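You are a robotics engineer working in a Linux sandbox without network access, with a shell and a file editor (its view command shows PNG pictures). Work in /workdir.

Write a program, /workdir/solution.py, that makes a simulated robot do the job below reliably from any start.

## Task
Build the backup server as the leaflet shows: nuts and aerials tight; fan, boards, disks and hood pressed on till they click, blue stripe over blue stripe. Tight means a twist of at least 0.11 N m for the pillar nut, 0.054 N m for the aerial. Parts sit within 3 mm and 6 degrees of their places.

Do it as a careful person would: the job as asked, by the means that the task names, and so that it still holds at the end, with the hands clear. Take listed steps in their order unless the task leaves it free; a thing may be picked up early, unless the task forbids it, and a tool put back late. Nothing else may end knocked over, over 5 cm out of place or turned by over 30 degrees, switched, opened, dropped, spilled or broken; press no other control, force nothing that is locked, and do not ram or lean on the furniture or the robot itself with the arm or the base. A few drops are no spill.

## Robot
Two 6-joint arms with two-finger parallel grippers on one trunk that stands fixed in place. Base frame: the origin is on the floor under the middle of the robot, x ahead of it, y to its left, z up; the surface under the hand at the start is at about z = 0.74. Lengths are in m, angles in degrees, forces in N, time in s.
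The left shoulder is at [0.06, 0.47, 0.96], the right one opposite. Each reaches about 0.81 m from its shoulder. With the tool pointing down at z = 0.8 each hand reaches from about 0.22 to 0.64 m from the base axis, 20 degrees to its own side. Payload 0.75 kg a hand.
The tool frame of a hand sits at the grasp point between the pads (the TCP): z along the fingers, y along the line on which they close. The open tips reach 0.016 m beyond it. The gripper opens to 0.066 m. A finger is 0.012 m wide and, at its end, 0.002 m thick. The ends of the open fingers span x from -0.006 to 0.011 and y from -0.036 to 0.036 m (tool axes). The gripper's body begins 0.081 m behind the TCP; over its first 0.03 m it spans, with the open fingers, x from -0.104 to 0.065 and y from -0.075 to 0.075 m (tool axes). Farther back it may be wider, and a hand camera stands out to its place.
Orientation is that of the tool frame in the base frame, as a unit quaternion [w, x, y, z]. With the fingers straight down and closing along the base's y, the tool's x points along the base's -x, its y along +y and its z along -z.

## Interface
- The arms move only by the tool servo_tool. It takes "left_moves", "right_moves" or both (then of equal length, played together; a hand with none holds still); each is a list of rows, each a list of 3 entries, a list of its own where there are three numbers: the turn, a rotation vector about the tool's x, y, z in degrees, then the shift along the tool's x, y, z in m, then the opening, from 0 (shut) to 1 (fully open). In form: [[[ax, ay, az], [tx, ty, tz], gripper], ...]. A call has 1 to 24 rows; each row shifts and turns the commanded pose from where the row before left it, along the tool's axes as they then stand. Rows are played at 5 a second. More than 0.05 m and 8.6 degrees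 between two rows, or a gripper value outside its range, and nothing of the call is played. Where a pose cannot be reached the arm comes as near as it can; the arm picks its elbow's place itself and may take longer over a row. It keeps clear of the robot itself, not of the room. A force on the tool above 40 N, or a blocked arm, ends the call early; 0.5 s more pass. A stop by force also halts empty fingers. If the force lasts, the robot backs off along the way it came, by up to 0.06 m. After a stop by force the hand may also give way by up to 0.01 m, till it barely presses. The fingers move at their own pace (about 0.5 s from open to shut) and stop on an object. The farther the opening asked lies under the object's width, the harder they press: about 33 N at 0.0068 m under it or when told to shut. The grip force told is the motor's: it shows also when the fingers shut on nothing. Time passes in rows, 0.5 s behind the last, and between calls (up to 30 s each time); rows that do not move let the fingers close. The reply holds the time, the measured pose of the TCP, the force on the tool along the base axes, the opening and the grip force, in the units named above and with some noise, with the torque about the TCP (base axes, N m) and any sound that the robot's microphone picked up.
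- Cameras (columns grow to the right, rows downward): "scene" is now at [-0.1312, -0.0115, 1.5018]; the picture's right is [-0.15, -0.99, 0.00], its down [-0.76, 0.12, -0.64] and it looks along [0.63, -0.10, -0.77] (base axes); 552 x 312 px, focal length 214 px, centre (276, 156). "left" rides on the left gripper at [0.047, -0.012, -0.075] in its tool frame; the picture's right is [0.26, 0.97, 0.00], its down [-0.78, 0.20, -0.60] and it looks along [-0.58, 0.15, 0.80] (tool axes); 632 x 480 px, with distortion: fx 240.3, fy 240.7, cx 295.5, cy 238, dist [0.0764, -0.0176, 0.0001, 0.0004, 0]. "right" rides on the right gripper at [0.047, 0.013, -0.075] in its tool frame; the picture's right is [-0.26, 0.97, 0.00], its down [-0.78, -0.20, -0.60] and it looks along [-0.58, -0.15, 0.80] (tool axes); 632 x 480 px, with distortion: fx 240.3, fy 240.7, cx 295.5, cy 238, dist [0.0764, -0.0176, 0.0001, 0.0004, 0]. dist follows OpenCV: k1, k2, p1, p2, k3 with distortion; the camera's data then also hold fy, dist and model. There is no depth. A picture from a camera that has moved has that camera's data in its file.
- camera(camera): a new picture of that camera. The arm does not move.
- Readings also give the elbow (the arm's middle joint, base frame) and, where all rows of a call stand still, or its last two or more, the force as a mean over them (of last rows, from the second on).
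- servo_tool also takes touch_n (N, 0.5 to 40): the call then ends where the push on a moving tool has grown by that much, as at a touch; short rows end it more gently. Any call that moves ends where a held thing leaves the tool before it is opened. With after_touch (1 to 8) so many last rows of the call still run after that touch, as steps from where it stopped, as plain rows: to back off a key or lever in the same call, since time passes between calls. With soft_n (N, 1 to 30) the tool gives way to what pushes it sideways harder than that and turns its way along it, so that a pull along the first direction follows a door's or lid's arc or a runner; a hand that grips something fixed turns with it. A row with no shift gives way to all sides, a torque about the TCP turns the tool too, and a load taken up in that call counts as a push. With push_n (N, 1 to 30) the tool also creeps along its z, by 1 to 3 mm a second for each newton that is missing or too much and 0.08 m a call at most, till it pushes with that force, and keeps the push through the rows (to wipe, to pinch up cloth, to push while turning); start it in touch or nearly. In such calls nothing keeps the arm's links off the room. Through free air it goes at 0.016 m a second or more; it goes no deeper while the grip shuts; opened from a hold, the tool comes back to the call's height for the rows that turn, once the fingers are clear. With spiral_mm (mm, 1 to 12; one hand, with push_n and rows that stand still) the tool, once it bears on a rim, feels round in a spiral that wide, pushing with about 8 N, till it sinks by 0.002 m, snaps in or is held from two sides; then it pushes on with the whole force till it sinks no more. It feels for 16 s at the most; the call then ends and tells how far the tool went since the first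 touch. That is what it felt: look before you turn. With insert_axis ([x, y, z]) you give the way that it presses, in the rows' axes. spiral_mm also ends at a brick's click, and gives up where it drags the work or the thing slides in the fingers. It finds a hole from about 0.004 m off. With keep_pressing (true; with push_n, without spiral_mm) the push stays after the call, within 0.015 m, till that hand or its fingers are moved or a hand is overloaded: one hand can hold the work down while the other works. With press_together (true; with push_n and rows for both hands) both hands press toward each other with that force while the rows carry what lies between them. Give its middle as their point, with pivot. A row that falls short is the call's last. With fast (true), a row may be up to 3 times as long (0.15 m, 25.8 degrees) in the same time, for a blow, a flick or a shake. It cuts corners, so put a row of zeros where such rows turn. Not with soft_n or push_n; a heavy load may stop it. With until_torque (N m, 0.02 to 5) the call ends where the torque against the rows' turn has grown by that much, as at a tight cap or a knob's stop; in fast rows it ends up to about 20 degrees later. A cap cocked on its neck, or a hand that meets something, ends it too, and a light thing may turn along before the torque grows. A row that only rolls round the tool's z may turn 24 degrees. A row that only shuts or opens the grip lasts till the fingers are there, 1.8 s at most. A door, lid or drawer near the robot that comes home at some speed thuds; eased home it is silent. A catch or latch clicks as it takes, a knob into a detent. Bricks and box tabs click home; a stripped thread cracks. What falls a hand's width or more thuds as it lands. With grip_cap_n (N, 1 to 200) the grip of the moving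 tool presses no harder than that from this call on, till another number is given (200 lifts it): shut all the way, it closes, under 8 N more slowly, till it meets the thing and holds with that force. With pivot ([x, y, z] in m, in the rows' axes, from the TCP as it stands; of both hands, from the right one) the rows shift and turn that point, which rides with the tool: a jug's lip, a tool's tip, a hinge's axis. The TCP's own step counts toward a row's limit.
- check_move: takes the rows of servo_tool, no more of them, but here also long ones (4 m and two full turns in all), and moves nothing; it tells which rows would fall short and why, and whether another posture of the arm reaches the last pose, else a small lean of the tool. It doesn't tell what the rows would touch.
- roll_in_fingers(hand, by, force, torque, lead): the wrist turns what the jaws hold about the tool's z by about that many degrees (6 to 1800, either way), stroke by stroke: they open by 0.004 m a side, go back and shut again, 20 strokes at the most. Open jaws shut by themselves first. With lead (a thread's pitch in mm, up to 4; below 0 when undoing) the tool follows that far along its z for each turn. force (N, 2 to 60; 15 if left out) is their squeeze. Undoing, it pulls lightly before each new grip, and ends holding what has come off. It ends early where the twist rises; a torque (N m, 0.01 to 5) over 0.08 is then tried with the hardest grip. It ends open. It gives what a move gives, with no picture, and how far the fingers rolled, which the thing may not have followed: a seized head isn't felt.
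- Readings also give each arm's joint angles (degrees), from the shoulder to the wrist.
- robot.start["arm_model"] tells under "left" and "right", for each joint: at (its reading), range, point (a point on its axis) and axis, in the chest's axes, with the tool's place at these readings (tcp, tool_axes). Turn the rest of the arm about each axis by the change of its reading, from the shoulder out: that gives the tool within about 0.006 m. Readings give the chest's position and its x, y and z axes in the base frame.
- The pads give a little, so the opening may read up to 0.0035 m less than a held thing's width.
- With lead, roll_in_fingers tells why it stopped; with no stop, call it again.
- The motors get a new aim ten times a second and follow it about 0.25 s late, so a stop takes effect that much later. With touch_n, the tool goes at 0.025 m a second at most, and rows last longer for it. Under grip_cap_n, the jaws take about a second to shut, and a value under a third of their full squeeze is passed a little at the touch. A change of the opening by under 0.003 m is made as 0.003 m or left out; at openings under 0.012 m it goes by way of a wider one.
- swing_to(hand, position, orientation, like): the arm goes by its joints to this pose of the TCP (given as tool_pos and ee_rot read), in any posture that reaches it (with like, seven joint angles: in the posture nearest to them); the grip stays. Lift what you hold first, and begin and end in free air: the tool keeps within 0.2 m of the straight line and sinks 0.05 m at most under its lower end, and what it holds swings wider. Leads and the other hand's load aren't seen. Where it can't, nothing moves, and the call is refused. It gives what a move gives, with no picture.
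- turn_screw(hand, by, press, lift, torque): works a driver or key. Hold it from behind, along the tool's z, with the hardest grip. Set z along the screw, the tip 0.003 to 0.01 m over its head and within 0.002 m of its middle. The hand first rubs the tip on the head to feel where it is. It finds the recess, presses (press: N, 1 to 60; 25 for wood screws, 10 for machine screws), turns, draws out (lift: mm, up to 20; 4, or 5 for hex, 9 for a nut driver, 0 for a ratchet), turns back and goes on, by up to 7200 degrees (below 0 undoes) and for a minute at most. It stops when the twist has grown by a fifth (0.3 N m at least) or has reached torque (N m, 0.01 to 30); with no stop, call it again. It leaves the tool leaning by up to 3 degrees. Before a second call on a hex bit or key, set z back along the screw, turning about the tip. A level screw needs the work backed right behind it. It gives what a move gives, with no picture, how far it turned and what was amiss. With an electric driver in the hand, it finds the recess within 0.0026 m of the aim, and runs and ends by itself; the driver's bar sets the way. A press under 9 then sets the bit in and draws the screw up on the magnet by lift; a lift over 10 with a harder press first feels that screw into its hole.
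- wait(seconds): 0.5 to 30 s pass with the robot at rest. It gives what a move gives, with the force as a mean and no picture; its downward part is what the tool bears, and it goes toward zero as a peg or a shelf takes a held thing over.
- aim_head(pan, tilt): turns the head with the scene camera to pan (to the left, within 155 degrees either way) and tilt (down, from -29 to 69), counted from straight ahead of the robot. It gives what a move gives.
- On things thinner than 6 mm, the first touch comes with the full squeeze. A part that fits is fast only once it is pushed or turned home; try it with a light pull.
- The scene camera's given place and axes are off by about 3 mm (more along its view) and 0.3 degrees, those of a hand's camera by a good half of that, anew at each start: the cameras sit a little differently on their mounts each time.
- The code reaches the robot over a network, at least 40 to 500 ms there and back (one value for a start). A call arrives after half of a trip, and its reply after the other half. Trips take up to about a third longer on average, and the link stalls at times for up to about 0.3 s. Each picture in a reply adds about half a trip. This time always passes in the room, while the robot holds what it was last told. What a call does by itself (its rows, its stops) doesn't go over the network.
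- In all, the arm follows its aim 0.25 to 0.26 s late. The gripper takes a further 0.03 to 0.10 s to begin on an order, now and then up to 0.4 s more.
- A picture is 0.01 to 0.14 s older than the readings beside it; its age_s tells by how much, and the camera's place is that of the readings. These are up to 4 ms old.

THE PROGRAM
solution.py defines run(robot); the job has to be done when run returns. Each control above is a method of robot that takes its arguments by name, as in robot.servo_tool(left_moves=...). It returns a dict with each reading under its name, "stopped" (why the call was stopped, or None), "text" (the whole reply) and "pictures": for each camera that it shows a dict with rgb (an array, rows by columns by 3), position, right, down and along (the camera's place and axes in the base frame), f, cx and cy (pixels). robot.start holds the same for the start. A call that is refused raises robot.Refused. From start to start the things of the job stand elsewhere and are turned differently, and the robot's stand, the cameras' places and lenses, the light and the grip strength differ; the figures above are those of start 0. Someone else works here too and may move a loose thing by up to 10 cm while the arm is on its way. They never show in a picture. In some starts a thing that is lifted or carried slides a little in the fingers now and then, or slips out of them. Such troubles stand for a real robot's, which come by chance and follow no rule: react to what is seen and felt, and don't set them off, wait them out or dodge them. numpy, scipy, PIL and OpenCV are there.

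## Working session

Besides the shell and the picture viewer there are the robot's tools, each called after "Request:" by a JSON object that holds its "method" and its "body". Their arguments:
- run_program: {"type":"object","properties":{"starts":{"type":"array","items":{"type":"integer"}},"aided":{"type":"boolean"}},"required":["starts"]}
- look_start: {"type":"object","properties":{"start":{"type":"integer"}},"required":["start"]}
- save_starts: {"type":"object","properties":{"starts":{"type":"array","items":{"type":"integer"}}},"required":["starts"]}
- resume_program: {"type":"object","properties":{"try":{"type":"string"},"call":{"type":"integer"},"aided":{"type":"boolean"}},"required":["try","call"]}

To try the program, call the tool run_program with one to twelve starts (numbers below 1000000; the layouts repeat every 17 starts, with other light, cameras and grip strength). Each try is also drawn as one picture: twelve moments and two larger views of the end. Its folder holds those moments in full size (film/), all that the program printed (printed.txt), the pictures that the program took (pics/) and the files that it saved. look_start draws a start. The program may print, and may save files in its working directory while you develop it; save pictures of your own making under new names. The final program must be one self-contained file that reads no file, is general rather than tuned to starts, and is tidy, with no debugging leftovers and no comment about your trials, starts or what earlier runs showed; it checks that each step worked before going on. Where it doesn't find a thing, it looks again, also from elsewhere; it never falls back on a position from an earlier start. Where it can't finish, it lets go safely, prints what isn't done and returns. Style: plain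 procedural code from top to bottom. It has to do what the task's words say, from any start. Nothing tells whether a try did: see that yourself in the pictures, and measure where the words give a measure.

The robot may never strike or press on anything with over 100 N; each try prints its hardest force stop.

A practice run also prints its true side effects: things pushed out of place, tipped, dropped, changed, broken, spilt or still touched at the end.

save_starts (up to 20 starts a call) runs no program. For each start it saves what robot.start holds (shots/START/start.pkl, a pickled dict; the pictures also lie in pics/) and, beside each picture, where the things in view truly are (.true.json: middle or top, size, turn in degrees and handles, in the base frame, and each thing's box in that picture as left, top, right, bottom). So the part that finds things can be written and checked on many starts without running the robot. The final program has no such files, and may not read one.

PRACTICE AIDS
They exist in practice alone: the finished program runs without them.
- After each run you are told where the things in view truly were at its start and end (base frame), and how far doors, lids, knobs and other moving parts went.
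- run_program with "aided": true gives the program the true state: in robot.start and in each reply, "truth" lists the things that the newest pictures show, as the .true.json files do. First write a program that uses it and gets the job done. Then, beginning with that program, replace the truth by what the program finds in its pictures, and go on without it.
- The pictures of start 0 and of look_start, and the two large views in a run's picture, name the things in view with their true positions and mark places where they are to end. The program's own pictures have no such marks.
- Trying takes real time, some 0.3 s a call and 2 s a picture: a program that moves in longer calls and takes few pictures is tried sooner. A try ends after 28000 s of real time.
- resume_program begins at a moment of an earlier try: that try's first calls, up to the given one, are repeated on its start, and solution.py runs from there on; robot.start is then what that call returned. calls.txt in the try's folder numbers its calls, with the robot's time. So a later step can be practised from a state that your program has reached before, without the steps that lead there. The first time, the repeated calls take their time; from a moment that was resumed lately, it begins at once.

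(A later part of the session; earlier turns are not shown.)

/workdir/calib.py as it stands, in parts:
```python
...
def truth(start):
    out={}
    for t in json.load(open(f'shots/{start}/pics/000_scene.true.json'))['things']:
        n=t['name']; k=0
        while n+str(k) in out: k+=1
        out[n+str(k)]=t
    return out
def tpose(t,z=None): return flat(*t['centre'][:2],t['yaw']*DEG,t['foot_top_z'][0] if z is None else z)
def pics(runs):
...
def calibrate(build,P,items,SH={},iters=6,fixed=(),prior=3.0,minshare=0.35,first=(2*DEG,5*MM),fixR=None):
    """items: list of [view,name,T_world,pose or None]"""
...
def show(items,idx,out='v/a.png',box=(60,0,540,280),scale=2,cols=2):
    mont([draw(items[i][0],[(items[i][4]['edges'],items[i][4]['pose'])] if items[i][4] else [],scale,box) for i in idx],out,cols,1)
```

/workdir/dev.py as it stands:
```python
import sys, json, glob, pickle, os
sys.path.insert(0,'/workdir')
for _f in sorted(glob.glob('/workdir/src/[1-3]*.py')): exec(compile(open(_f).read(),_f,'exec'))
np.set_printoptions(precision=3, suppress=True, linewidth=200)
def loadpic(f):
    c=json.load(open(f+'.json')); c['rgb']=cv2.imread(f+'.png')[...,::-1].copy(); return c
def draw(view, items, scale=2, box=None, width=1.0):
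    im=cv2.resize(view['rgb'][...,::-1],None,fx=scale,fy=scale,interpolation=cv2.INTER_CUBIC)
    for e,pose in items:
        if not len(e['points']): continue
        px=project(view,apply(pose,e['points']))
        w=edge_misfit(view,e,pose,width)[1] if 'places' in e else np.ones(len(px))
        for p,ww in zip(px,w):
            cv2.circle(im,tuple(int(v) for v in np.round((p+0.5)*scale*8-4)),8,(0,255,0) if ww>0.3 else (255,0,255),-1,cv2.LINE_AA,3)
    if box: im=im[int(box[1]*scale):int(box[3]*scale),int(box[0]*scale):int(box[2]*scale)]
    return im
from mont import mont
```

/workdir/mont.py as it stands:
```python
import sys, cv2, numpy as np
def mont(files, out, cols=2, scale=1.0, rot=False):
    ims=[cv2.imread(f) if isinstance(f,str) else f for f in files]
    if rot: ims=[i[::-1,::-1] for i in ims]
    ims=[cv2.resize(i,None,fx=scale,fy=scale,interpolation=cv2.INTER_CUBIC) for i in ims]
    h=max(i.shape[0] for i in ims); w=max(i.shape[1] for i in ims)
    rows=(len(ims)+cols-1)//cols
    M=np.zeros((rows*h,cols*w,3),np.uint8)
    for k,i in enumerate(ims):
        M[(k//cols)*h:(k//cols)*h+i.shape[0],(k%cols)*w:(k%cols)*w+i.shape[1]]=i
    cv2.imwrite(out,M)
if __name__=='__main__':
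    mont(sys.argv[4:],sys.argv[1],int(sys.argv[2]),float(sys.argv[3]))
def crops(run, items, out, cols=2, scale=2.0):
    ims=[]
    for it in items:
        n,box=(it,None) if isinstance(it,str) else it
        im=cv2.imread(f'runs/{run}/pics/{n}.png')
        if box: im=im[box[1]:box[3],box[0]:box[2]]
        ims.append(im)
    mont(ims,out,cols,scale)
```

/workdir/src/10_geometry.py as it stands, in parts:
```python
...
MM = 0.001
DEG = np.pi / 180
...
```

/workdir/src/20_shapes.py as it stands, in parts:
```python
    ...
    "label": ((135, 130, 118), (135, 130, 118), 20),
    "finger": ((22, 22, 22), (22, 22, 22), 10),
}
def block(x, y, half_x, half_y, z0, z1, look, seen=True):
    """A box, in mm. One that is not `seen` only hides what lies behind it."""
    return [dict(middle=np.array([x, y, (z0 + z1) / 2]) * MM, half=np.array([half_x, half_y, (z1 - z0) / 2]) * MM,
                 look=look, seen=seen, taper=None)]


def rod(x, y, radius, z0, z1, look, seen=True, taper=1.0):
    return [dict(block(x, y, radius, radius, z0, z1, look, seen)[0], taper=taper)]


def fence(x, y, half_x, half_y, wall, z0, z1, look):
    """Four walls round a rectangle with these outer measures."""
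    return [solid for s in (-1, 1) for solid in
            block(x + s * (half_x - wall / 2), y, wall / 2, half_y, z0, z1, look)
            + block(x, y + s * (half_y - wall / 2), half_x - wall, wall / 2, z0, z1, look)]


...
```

View /workdir/v/a.png

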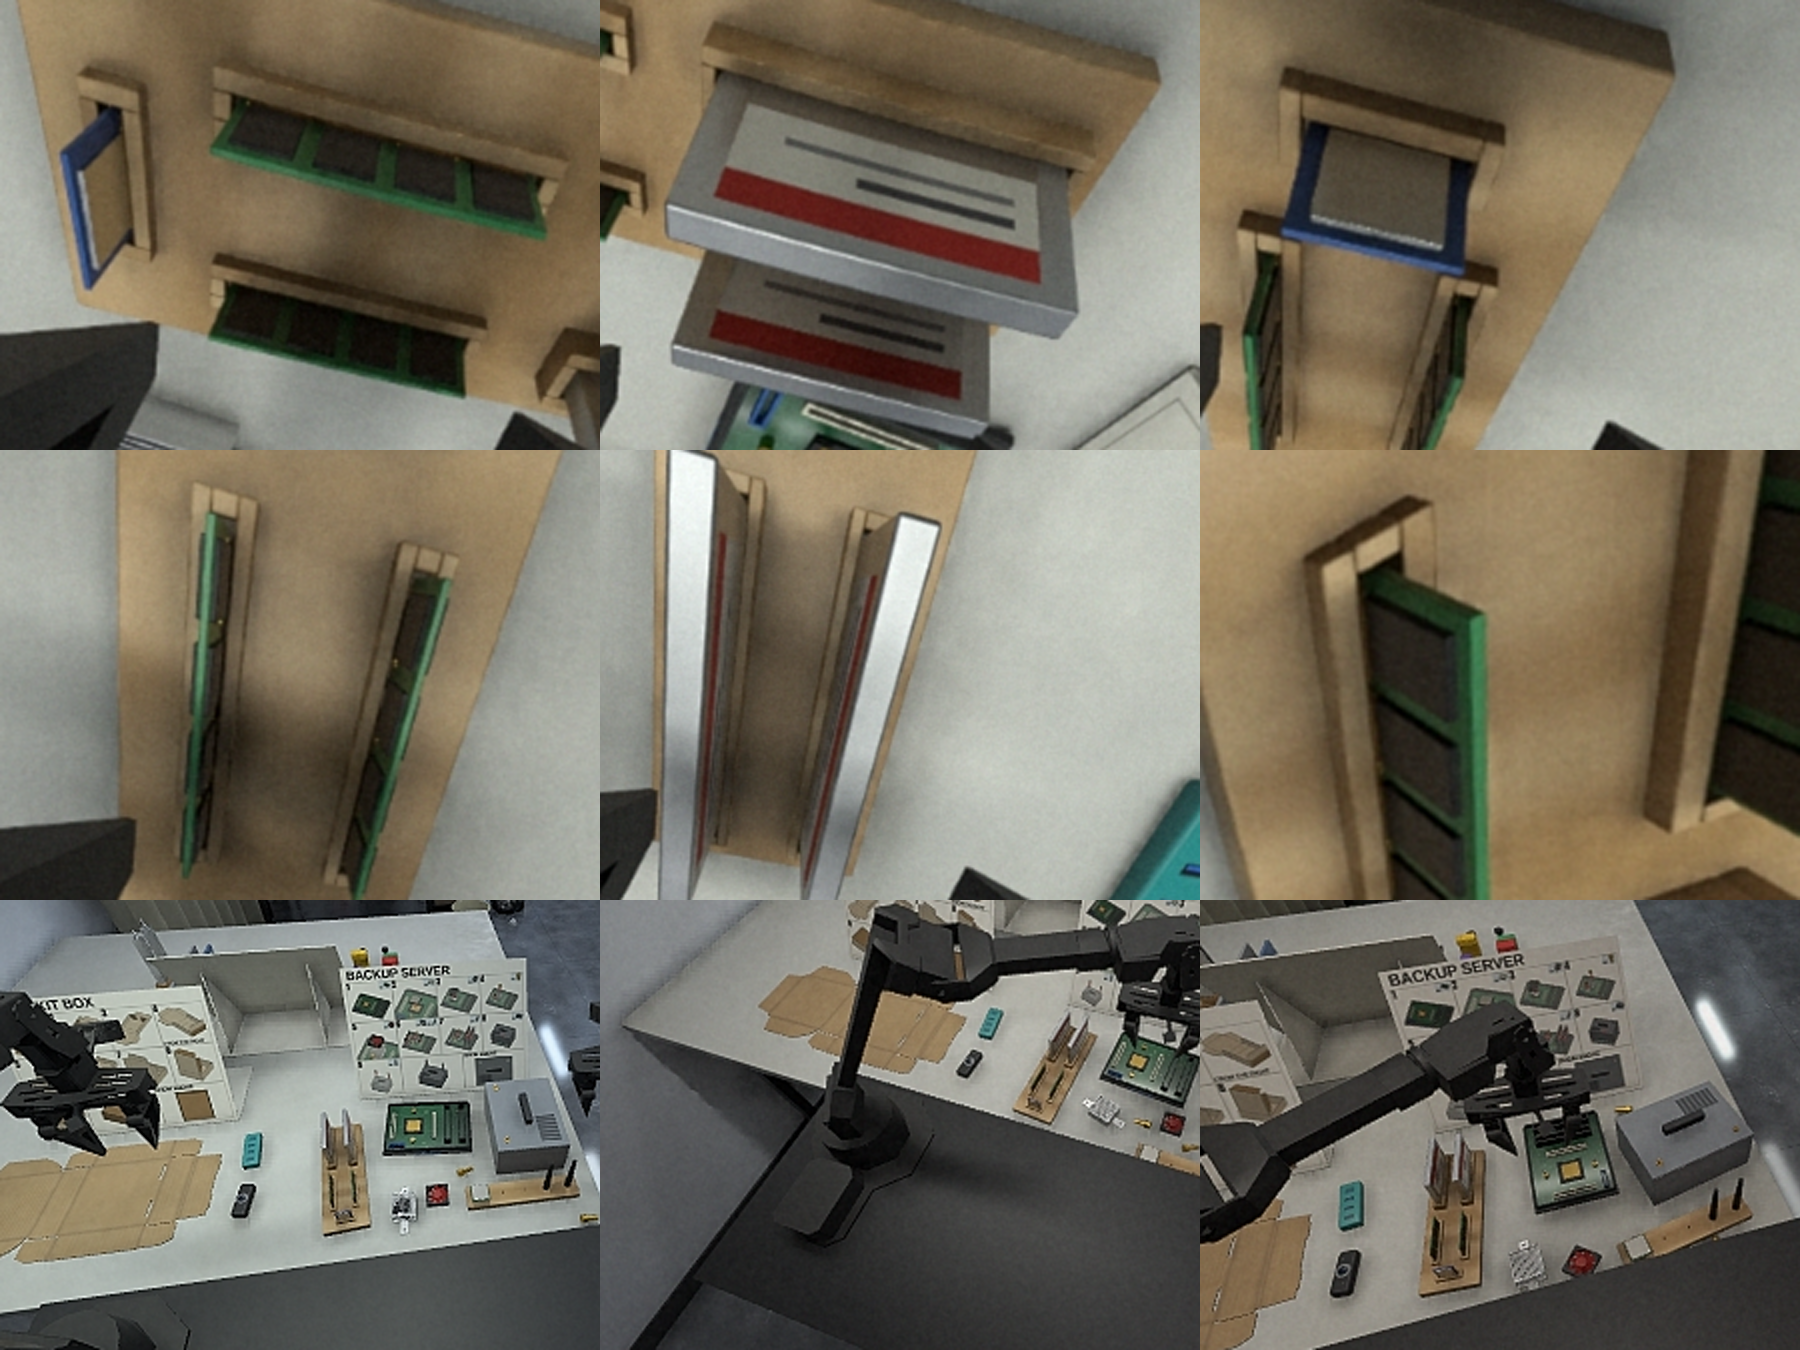

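```bash
cd /workdir && python3 - <<'E'
s=open('src/20_shapes.py').read()
s=s.replace('''    "finger":''','''    "fins": ((60, 60, 60), (105, 105, 102), 50),
    "chip": ((45, 42, 40), (45, 38, 30), 10),
    "green": ((50, 125, 70), (35, 75, 35), 12),
    "finger":''')
open('src/20_shapes.py','w').write(s)
E
cat > c_parts.py <<'E'
from calib import *
def sink(p):
    s =block(0,0,23,p['by'],0,p['fz']-0.3,'fins')
    for x in np.linspace(-1,1,12): s+=block(x*(23-p['ft']),0,p['ft'],p['by'],p['fz']-0.3,p['fz'],'steel')
    for j in(-1,1):
        s+=block(0,j*p['ly'],23,p['lt'],p['fz'],26,'steel')
        s+=block(0,j*(52+p['by'])/2,p['tw'],(52-p['by'])/2,p['t0'],p['t1'],'steel')
        s+=rod(0,j*p['hy'],p['hr'],p['t1'],p['t1']+0.05,'grey')
    return s
def fan(p):
    return block(0,0,23,23,0,p['h'],'grey')+rod(0,0,p['r'],p['h'],p['h']+0.05,'red')
def cpu(p):
    return block(0,0,19,19,0,p['b'],'board')+block(0,0,p['a'],p['a'],p['b'],p['h'],'steel')
def hood(p):
    s=block(0,0,98.5,73.5,0,p['h'],'hood')+block(p['hx'],p['hy'],p['ha'],p['hb'],p['h'],p['hz'],'grey')
    for n in('0','1'): s+=rod(p['sx'+n],p['sy'],p['xr'],p['h'],p['h']+p['xh'],'brass')+rod(p['sx'+n],p['sy'],p['sr'],p['h']+p['xh'],p['h']+p['sh'],'brass')
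    for k in range(12): s+=block(p['vx']+k*p['vp'],p['vy'],p['va'],p['vb'],p['h'],p['h']+0.05,'grey')
    return s
def peg(p):
    s=block(0,0,115,25,0,p['h'],'wood')
    s+=block(p['cx'],p['cy'],19,19,22,24,'board')+block(p['cx'],p['cy'],16,16,24,27,'steel',False)
    for n in '01':
        s+=rod(p['px'+n],0,p['pr'],p['h'],p['pz'],'wood')
        s+=rod(p['ax'+n],0,p['r0'],14,14+p['b'],'black')+rod(p['ax'+n],0,p['r1'],14+p['b'],p['top'],'black',taper=p['tp']*0.1)
    return s
def slot(p):
    s=block(0,0,45,132.5,0,p['h'],'wood')
    s+=fence(0,p['wy'],p['wa'],p['wb'],p['t'],p['h'],p['mz'],'wood')
    s+=block(0,p['wy'],15,p['wt'],14,p['wz'],'blue')+block(0,p['wy'],p['sa'],p['st'],p['s0'],p['s1'],'label')
    for i in(-1,1):
        s+=fence(i*p['mx'],p['my'],p['ma'],p['mb'],p['t'],p['h'],p['mz'],'wood')+fence(i*p['dx'],p['dy'],p['da'],p['db'],p['t'],p['h'],p['dz'],'wood')
        s+=block(i*p['mx'],p['my'],p['mt'],35,14,44,'green')+block(i*p['dx'],p['dy'],5,50,14,84,'steel')
        for k in(-1.5,-.5,.5,1.5): s+=block(i*p['mx'],p['my']+k*p['cp'],p['ct'],p['ca'],p['c0'],p['c1'],'chip')
        s+=block(i*p['dx'],p['dy'],5.05,p['ra'],p['r0'],p['r1'],'red')
    return s
def nut(p): return rod(0,0,p['r0'],0,p['l'],'brass')+rod(0,0,p['r1'],p['l'],34,'brass')
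V=pics(['005_start0']); tr=truth(0)
JOB=dict(sink=(sink,dict(by=23,fz=23,ft=1,ly=24.3,lt=1,tw=8,t0=0,t1=2,hy=44,hr=3),'heat sink0',[16,17,18,19,20,27],()),
 fan=(fan,dict(h=12,r=20),'cooling fan0',[10,12,13,14,16,17,18],()),
 cpu=(cpu,dict(b=2,a=16,h=5),'processor0',[10,12,13,14],()),
 hood=(hood,dict(h=84,hx=0,hy=0,ha=32,hb=6,hz=104,sx0=-75,sx1=75,sy=50,xr=5,xh=2,sr=3,sh=8,vx=-78,vp=5,vy=-35,va=1,vb=20),'server hood0',[6,7,8,9,10,11],()),
 peg=(peg,dict(h=14,cx=-87,cy=0,px0=-35,px1=5,pr=1.6,pz=22,ax0=50,ax1=95,r0=7,b=18,r1=6,top=99,tp=7),'peg holder0',[9,10,11,12,13,14],()),
 slot=(slot,dict(h=14,wy=-112,wa=19,wb=6,t=3,mz=21,wt=1,wz=46,sa=11,st=2,s0=22,s1=42,mx=22,my=-50,ma=6,mb=39,dx=22,dy=67,da=9,db=54,dz=28,mt=1,cp=16.5,ct=2,ca=6.5,c0=22,c1=40,ra=40,r0=66,r1=76),'slotted holder0',[21,22,23,24,25,26,27],()))
for job in sys.argv[1:]:
    b,P,name,idx,fixed=JOB[job]
    items=[[V[k],name,tpose(tr[name]),None] for k in idx]
    print(job); calibrate(b,P,items,iters=9,minshare=0.15,fixed=fixed,first=(2.5*DEG,5*MM)); print([i[4] and round(i[4]['share'],2) for i in items])
    show(items,range(len(idx)),f'v/c_{job}.png',box=(110,0,560,260),scale=1.4 if len(idx)>4 else 2,cols=3 if len(idx)>4 else 2)
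E
python3 c_parts.py sink fan cpu hood peg slot 2>&1 | grep -v '^[0-7] ' ; python3 -c "
import cv2,numpy as np
from mont import mont
mont([np.vstack([cv2.imread(f'v/c_{j}.png') for j in ('sink','fan')])],'v/a.png',1)"
```

```text
sink
8 6 / 6 share 0.716 step 0.04
{'by': 25.06, 'fz': 22.93, 'ft': 0.87, 'ly': 26.27, 'lt': 0.76, 'tw': 8.97, 't0': 1.4, 't1': 5.1, 'hy': 47.38, 'hr': 2.91}
loose {}
[np.float64(0.8), np.float64(0.54), np.float64(0.77), np.float64(0.69), np.float64(0.8), np.float64(0.69)]
fan
8 7 / 7 share 0.543 step 0.01
{'h': 11.87, 'r': 20.89}
loose {}
[np.float64(0.54), np.float64(0.57), np.float64(0.57), np.float64(0.55), np.float64(0.49), np.float64(0.58), np.float64(0.51)]
cpu
8 4 / 4 share 0.68 step 0.01
{'b': 1.3, 'a': 16.03, 'h': 4.43}
loose {'b': 0.22, 'h': 0.23}
[np.float64(0.69), np.float64(0.67), np.float64(0.75), np.float64(0.61)]
hood
8 6 / 6 share 0.457 step 0.35
{'h': 80.8, 'hx': -0.52, 'hy': -0.12, 'ha': 33.16, 'hb': 7.13, 'hz': 99.71, 'sx0': -74.81, 'sx1': 74.79, 'sy': 51.99, 'xr': 2.79, 'xh': -0.58, 'sr': 3.47, 'sh': 9.88, 'vx': -77.72, 'vp': 4.9, 'vy': -38.48, 'va': 1.16, 'vb': 20.68}
loose {'h': 0.33, 'hx': 0.29, 'ha': 0.24, 'hz': 0.39, 'sx0': 0.22, 'sx1': 0.87, 'sy': 0.23, 'xr': 6.71, 'xh': 6.71, 'sh': 0.59}
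[np.float64(0.34), np.float64(0.38), np.float64(0.35), np.float64(0.4), np.float64(0.67), np.float64(0.6)]
peg
8 6 / 6 share 0.534 step 0.04
{'h': 14.09, 'cx': -86.58, 'cy': 0.38, 'px0': -39.21, 'px1': 5.74, 'pr': 1.7, 'pz': 22.34, 'ax0': 50.59, 'ax1': 95.46, 'r0': 6.89, 'b': 21.39, 'r1': 6.07, 'top': 97.67, 'tp': 7.0}
loose {'pz': 0.34, 'b': 0.21, 'top': 0.34, 'tp': 6.71}
[np.float64(0.45), np.float64(0.51), np.float64(0.55), np.float64(0.5), np.float64(0.62), np.float64(0.57)]
slot
8 7 / 7 share 0.582 step 3.99
{'h': 14.54, 'wy': -112.78, 'wa': 19.97, 'wb': 6.6, 't': 3.72, 'mz': 21.11, 'wt': 0.68, 'wz': 46.45, 'sa': 11.15, 'st': 1.65, 's0': 20.8, 's1': 42.66, 'mx': 22.1, 'my': -49.59, 'ma': 6.65, 'mb': 39.91, 'dx': 22.18, 'dy': 67.97, 'da': 9.55, 'db': 55.17, 'dz': 27.97, 'mt': 0.74, 'cp': 17.08, 'ct': 2.09, 'ca': 6.35, 'c0': 13.23, 'c1': 41.37, 'ra': 40.27, 'r0': 66.34, 'r1': 78.11}
loose {'st': 0.29, 's0': 0.59, 's1': 0.98, 'c0': 3.2}
[np.float64(0.53), np.float64(0.57), np.float64(0.63), np.float64(0.45), np.float64(0.58), np.float64(0.58), np.float64(0.73)]
```

View /workdir/v/a.png

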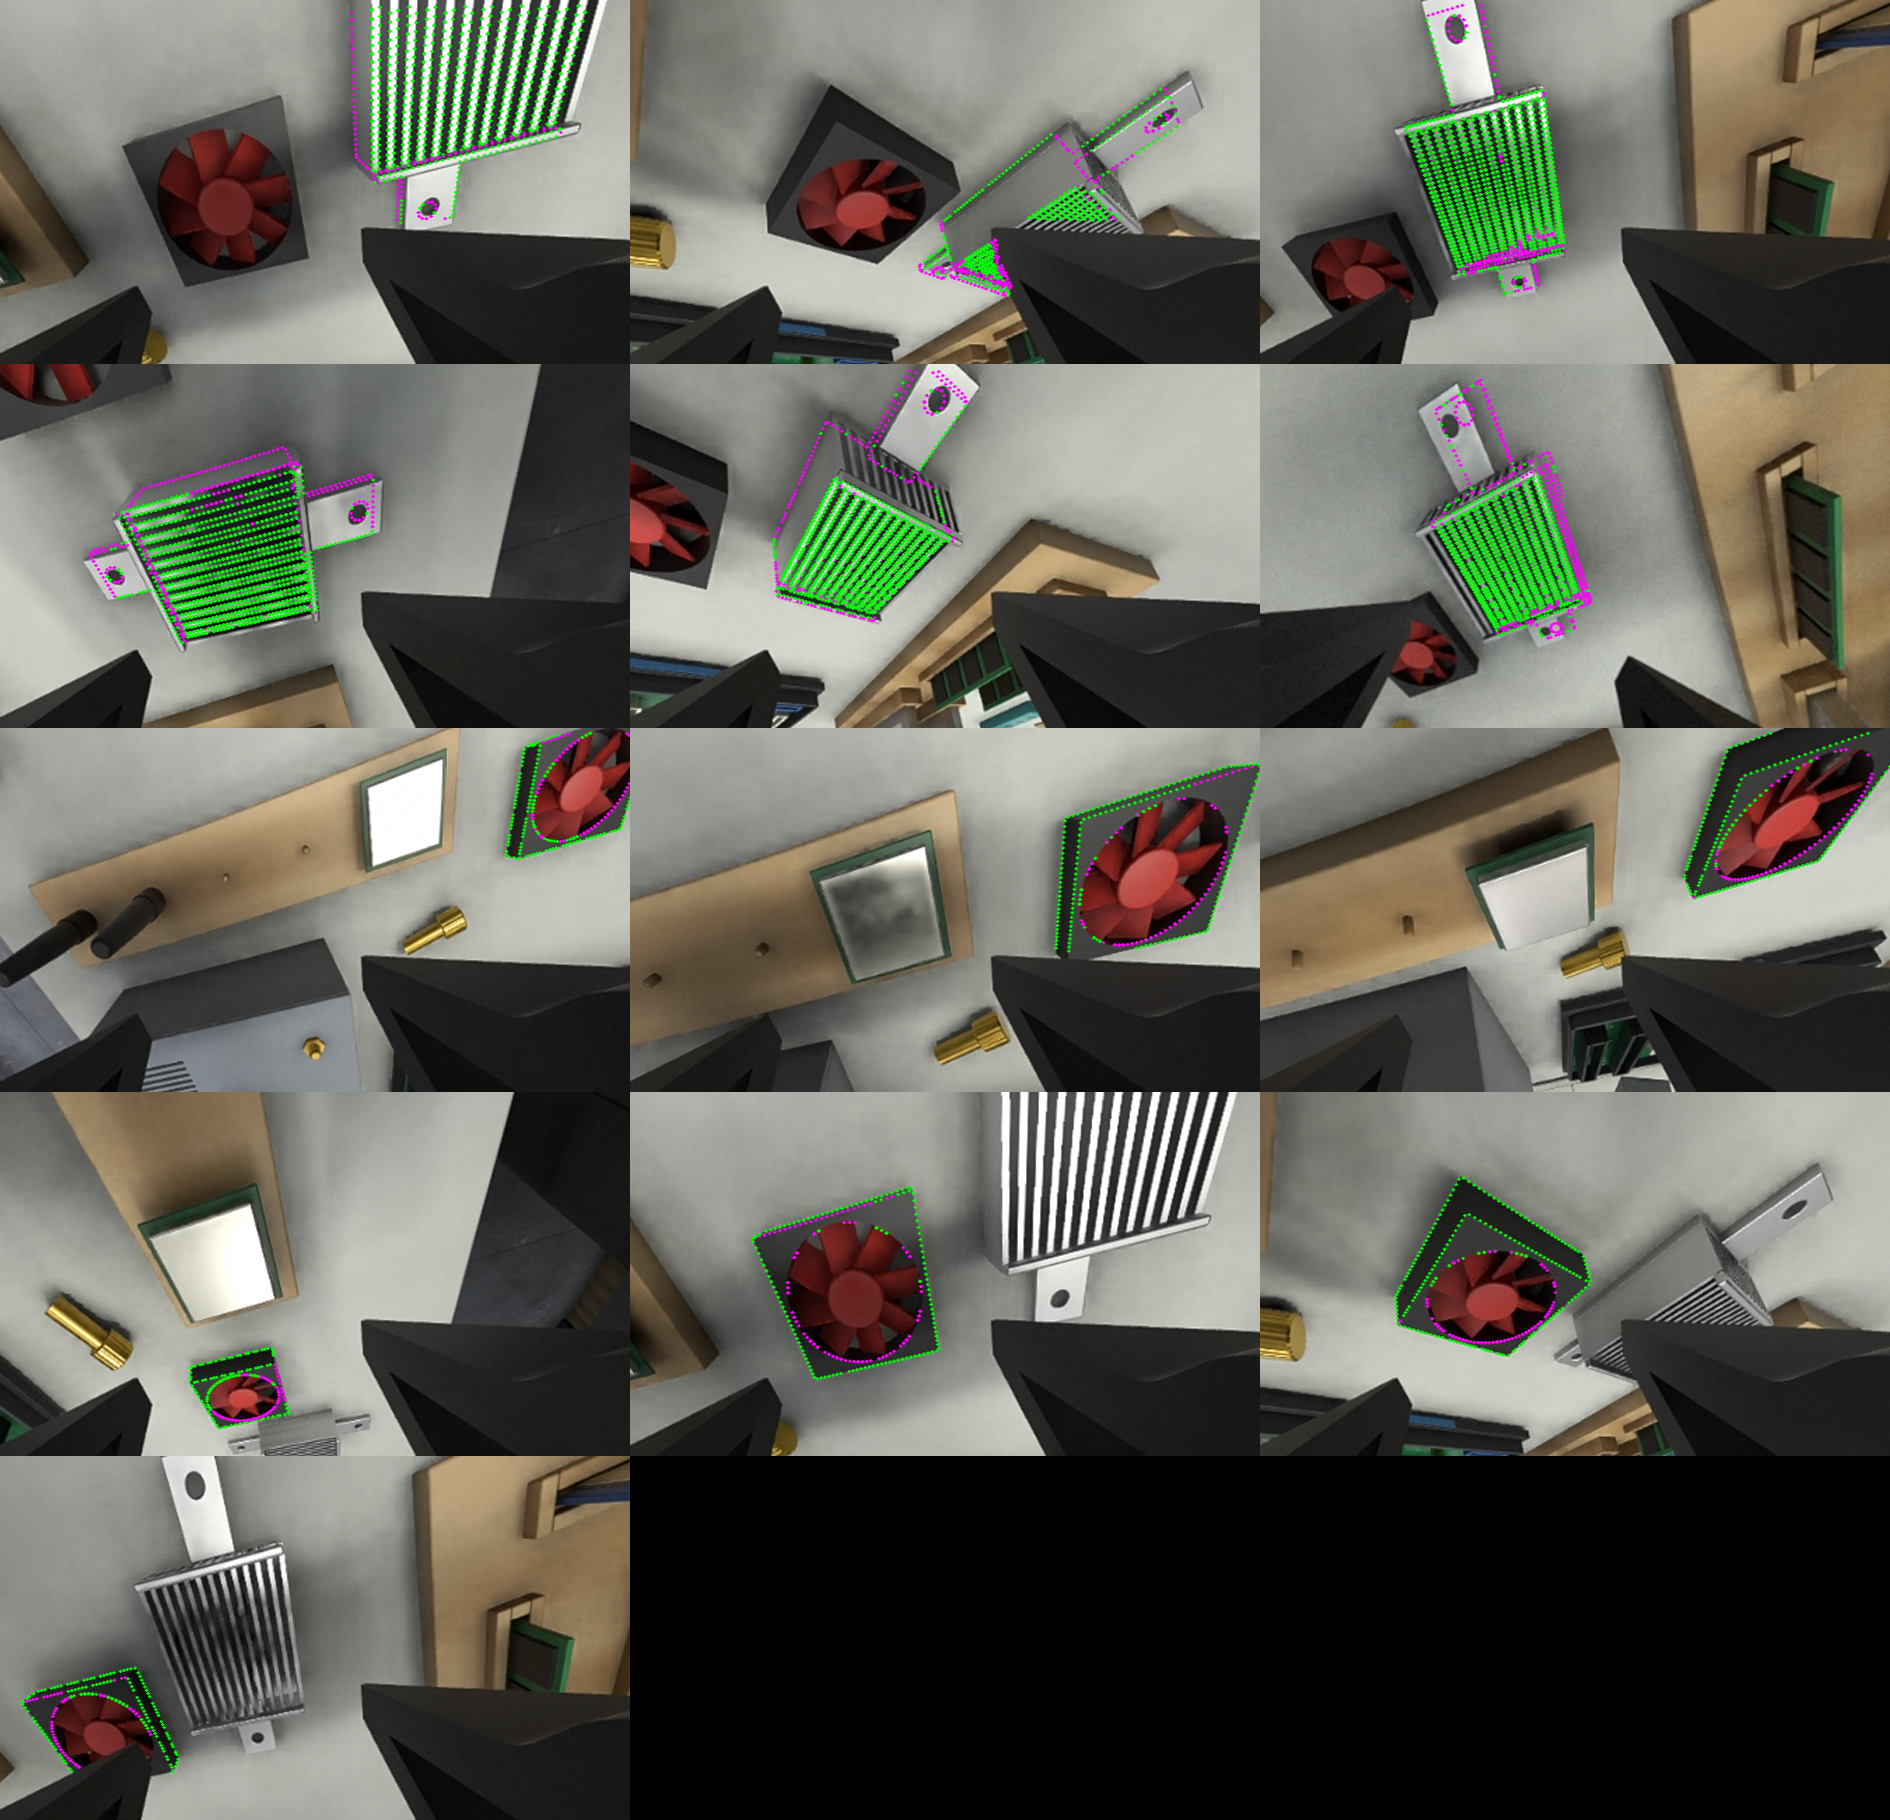

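```bash
cd /workdir && ls && wc -l src/*.py && cat src/10_geometry.py src/15_kinematics.py
```

```text
an1.py
an2.py
ba0.py
base_explore.py
build.py
c_case.py
c_case2.py
c_parts.py
calib.py
casefits.pkl
dev.py
exp
fing0.py
fing1.py
fitsag.py
full.py
kerr.py
kin.py
lay.py
models_p.py
mont.py
pics
plot.py
runs
shots
solution.py
src
start0
truth_tab.py
v
   76 src/10_geometry.py
   49 src/15_kinematics.py
  119 src/20_shapes.py
  223 src/30_vision.py
  113 src/40_arms.py
  580 total
import numpy as np
import cv2
from scipy.spatial import ConvexHull
from scipy.spatial.transform import Rotation

MM = 0.001
DEG = np.pi / 180
TABLE_Z = 0.74
HANDS = ("left", "right")
X, Y, Z = np.eye(3)


# ---------------------------------------------------------------- frames

def turn(axis, angle):
    """The rotation about a unit axis; an array of angles gives an array of rotations."""
    cross = np.array([[0, -axis[2], axis[1]], [axis[2], 0, -axis[0]], [-axis[1], axis[0], 0]])
    angle = np.asarray(angle)[..., None, None]
    return np.eye(3) + np.sin(angle) * cross + (1 - np.cos(angle)) * (cross @ cross)


def frame(R=np.eye(3), p=(0, 0, 0)):
    T = np.tile(np.eye(4), np.broadcast_shapes(np.shape(R)[:-2], np.shape(p)[:-1]) + (1, 1))
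    T[..., :3, :3] = R
    T[..., :3, 3] = p
    return T


def shift(x=0.0, y=0.0, z=0.0):
    return frame(p=(x, y, z))


def spin(axis, angle):
    return frame(turn(axis, angle))


def flat(x, y, yaw, z=TABLE_Z):
    return frame(turn(Z, yaw), (x, y, z))


def inverse(T):
    return frame(T[:3, :3].T, -T[:3, :3].T @ T[:3, 3])


def apply(T, points):
    return np.asarray(points) @ T[:3, :3].T + T[:3, 3]


def from_twist(v):
    return frame(Rotation.from_rotvec(v[..., 3:]).as_matrix(), v[..., :3])


def to_twist(T):
    return np.r_[T[:3, 3], Rotation.from_matrix(T[:3, :3]).as_rotvec()]


def adjoint(T):
    """Takes a twist in the frame T to the same twist in T's parent frame."""
    R = T[:3, :3]
    return np.block([[R, np.cross(T[:3, 3], R.T).T], [np.zeros((3, 3)), R]])


def heading(T):
    return np.arctan2(T[1, 0], T[0, 0])


def wrap(angle):
    return (angle + np.pi) % (2 * np.pi) - np.pi


def norm(v):
    return np.linalg.norm(v, axis=-1)


def unit(v):
    return v / np.maximum(norm(v), 1e-12)[..., None]


# ---------------------------------------------------------------- the arm's build

SHOULDERS = {"left": np.array([0.06, 0.47, 0.96]), "right": np.array([0.06, -0.47, 0.96])}
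JOINT_SIGNS = {"left": np.array([-1, 1, 1, -1, 1, -1]), "right": np.ones(6)}
JOINT_AXES = (Z, Y, Y, Z, Y, Z)
LINKS = ((0, 0, 0), (0, 0, 0), (0.0595, 0, 0.3), (0, 0, 0.3), (0, 0, 0), (0, 0, 0))
UPPER_ARM, ELBOW_OFFSET, FOREARM, HAND_LENGTH = np.hypot(0.0595, 0.3), np.arctan2(0.0595, 0.3), 0.3, 0.1998
JOINT_LOW = np.array([-150, -70, 36, -100, 12, -166]) * DEG
JOINT_HIGH = np.array([150, 66, 160, 100, 120, 166]) * DEG
STIFFNESS = np.array([43, 265, 227, 10, 45, 10.4])
DOWN = np.diag([-1.0, 1, -1])


def joint_frames(hand, joints):
    frames = [frame(p=SHOULDERS[hand])]
    for axis, link, angle in zip(JOINT_AXES, LINKS, joints):
        frames.append(frames[-1] @ frame(turn(axis, angle), link))
    return frames[1:]


def tool_pose(hand, joints):
    return joint_frames(hand, joints)[-1] @ shift(z=HAND_LENGTH)


def jacobian(hand, joints):
    """Shift and turn of the TCP (base axes) for a turn of each joint."""
    frames = joint_frames(hand, joints)
    tcp = apply(frames[-1], HAND_LENGTH * Z)
    axes = np.array([T[:3, :3] @ axis for T, axis in zip(frames, JOINT_AXES)])
    return np.r_[np.cross(axes, tcp - [T[:3, 3] for T in frames]).T, axes.T]


def joints_for(hand, pose):
    """Joint angles for one pose of the tool or for an array of poses."""
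    wrist = pose[..., :3, 3] - HAND_LENGTH * pose[..., :3, 2] - SHOULDERS[hand]
    bend = np.arccos(np.clip((norm(wrist) ** 2 - UPPER_ARM ** 2 - FOREARM ** 2) / (2 * UPPER_ARM * FOREARM), -1, 1))
    upper = (np.arctan2(norm(wrist[..., :2]), wrist[..., 2])
             - np.arctan2(FOREARM * np.sin(bend), UPPER_ARM + FOREARM * np.cos(bend)))
    waist = np.arctan2(wrist[..., 1], wrist[..., 0])
    rest = np.swapaxes(turn(Z, waist) @ turn(Y, upper + bend), -1, -2) @ pose[..., :3, :3]
    return np.stack([waist, upper - ELBOW_OFFSET, bend + ELBOW_OFFSET, np.arctan2(rest[..., 1, 2], rest[..., 0, 2]),
                     np.arccos(np.clip(rest[..., 2, 2], -1, 1)), np.arctan2(rest[..., 2, 1], -rest[..., 2, 0])], -1)


def joint_room(joints):
    """How far the joint nearest to a limit is from it; below zero, the posture is out of reach."""
    return np.minimum(joints - JOINT_LOW, JOINT_HIGH - joints).min(-1)
```

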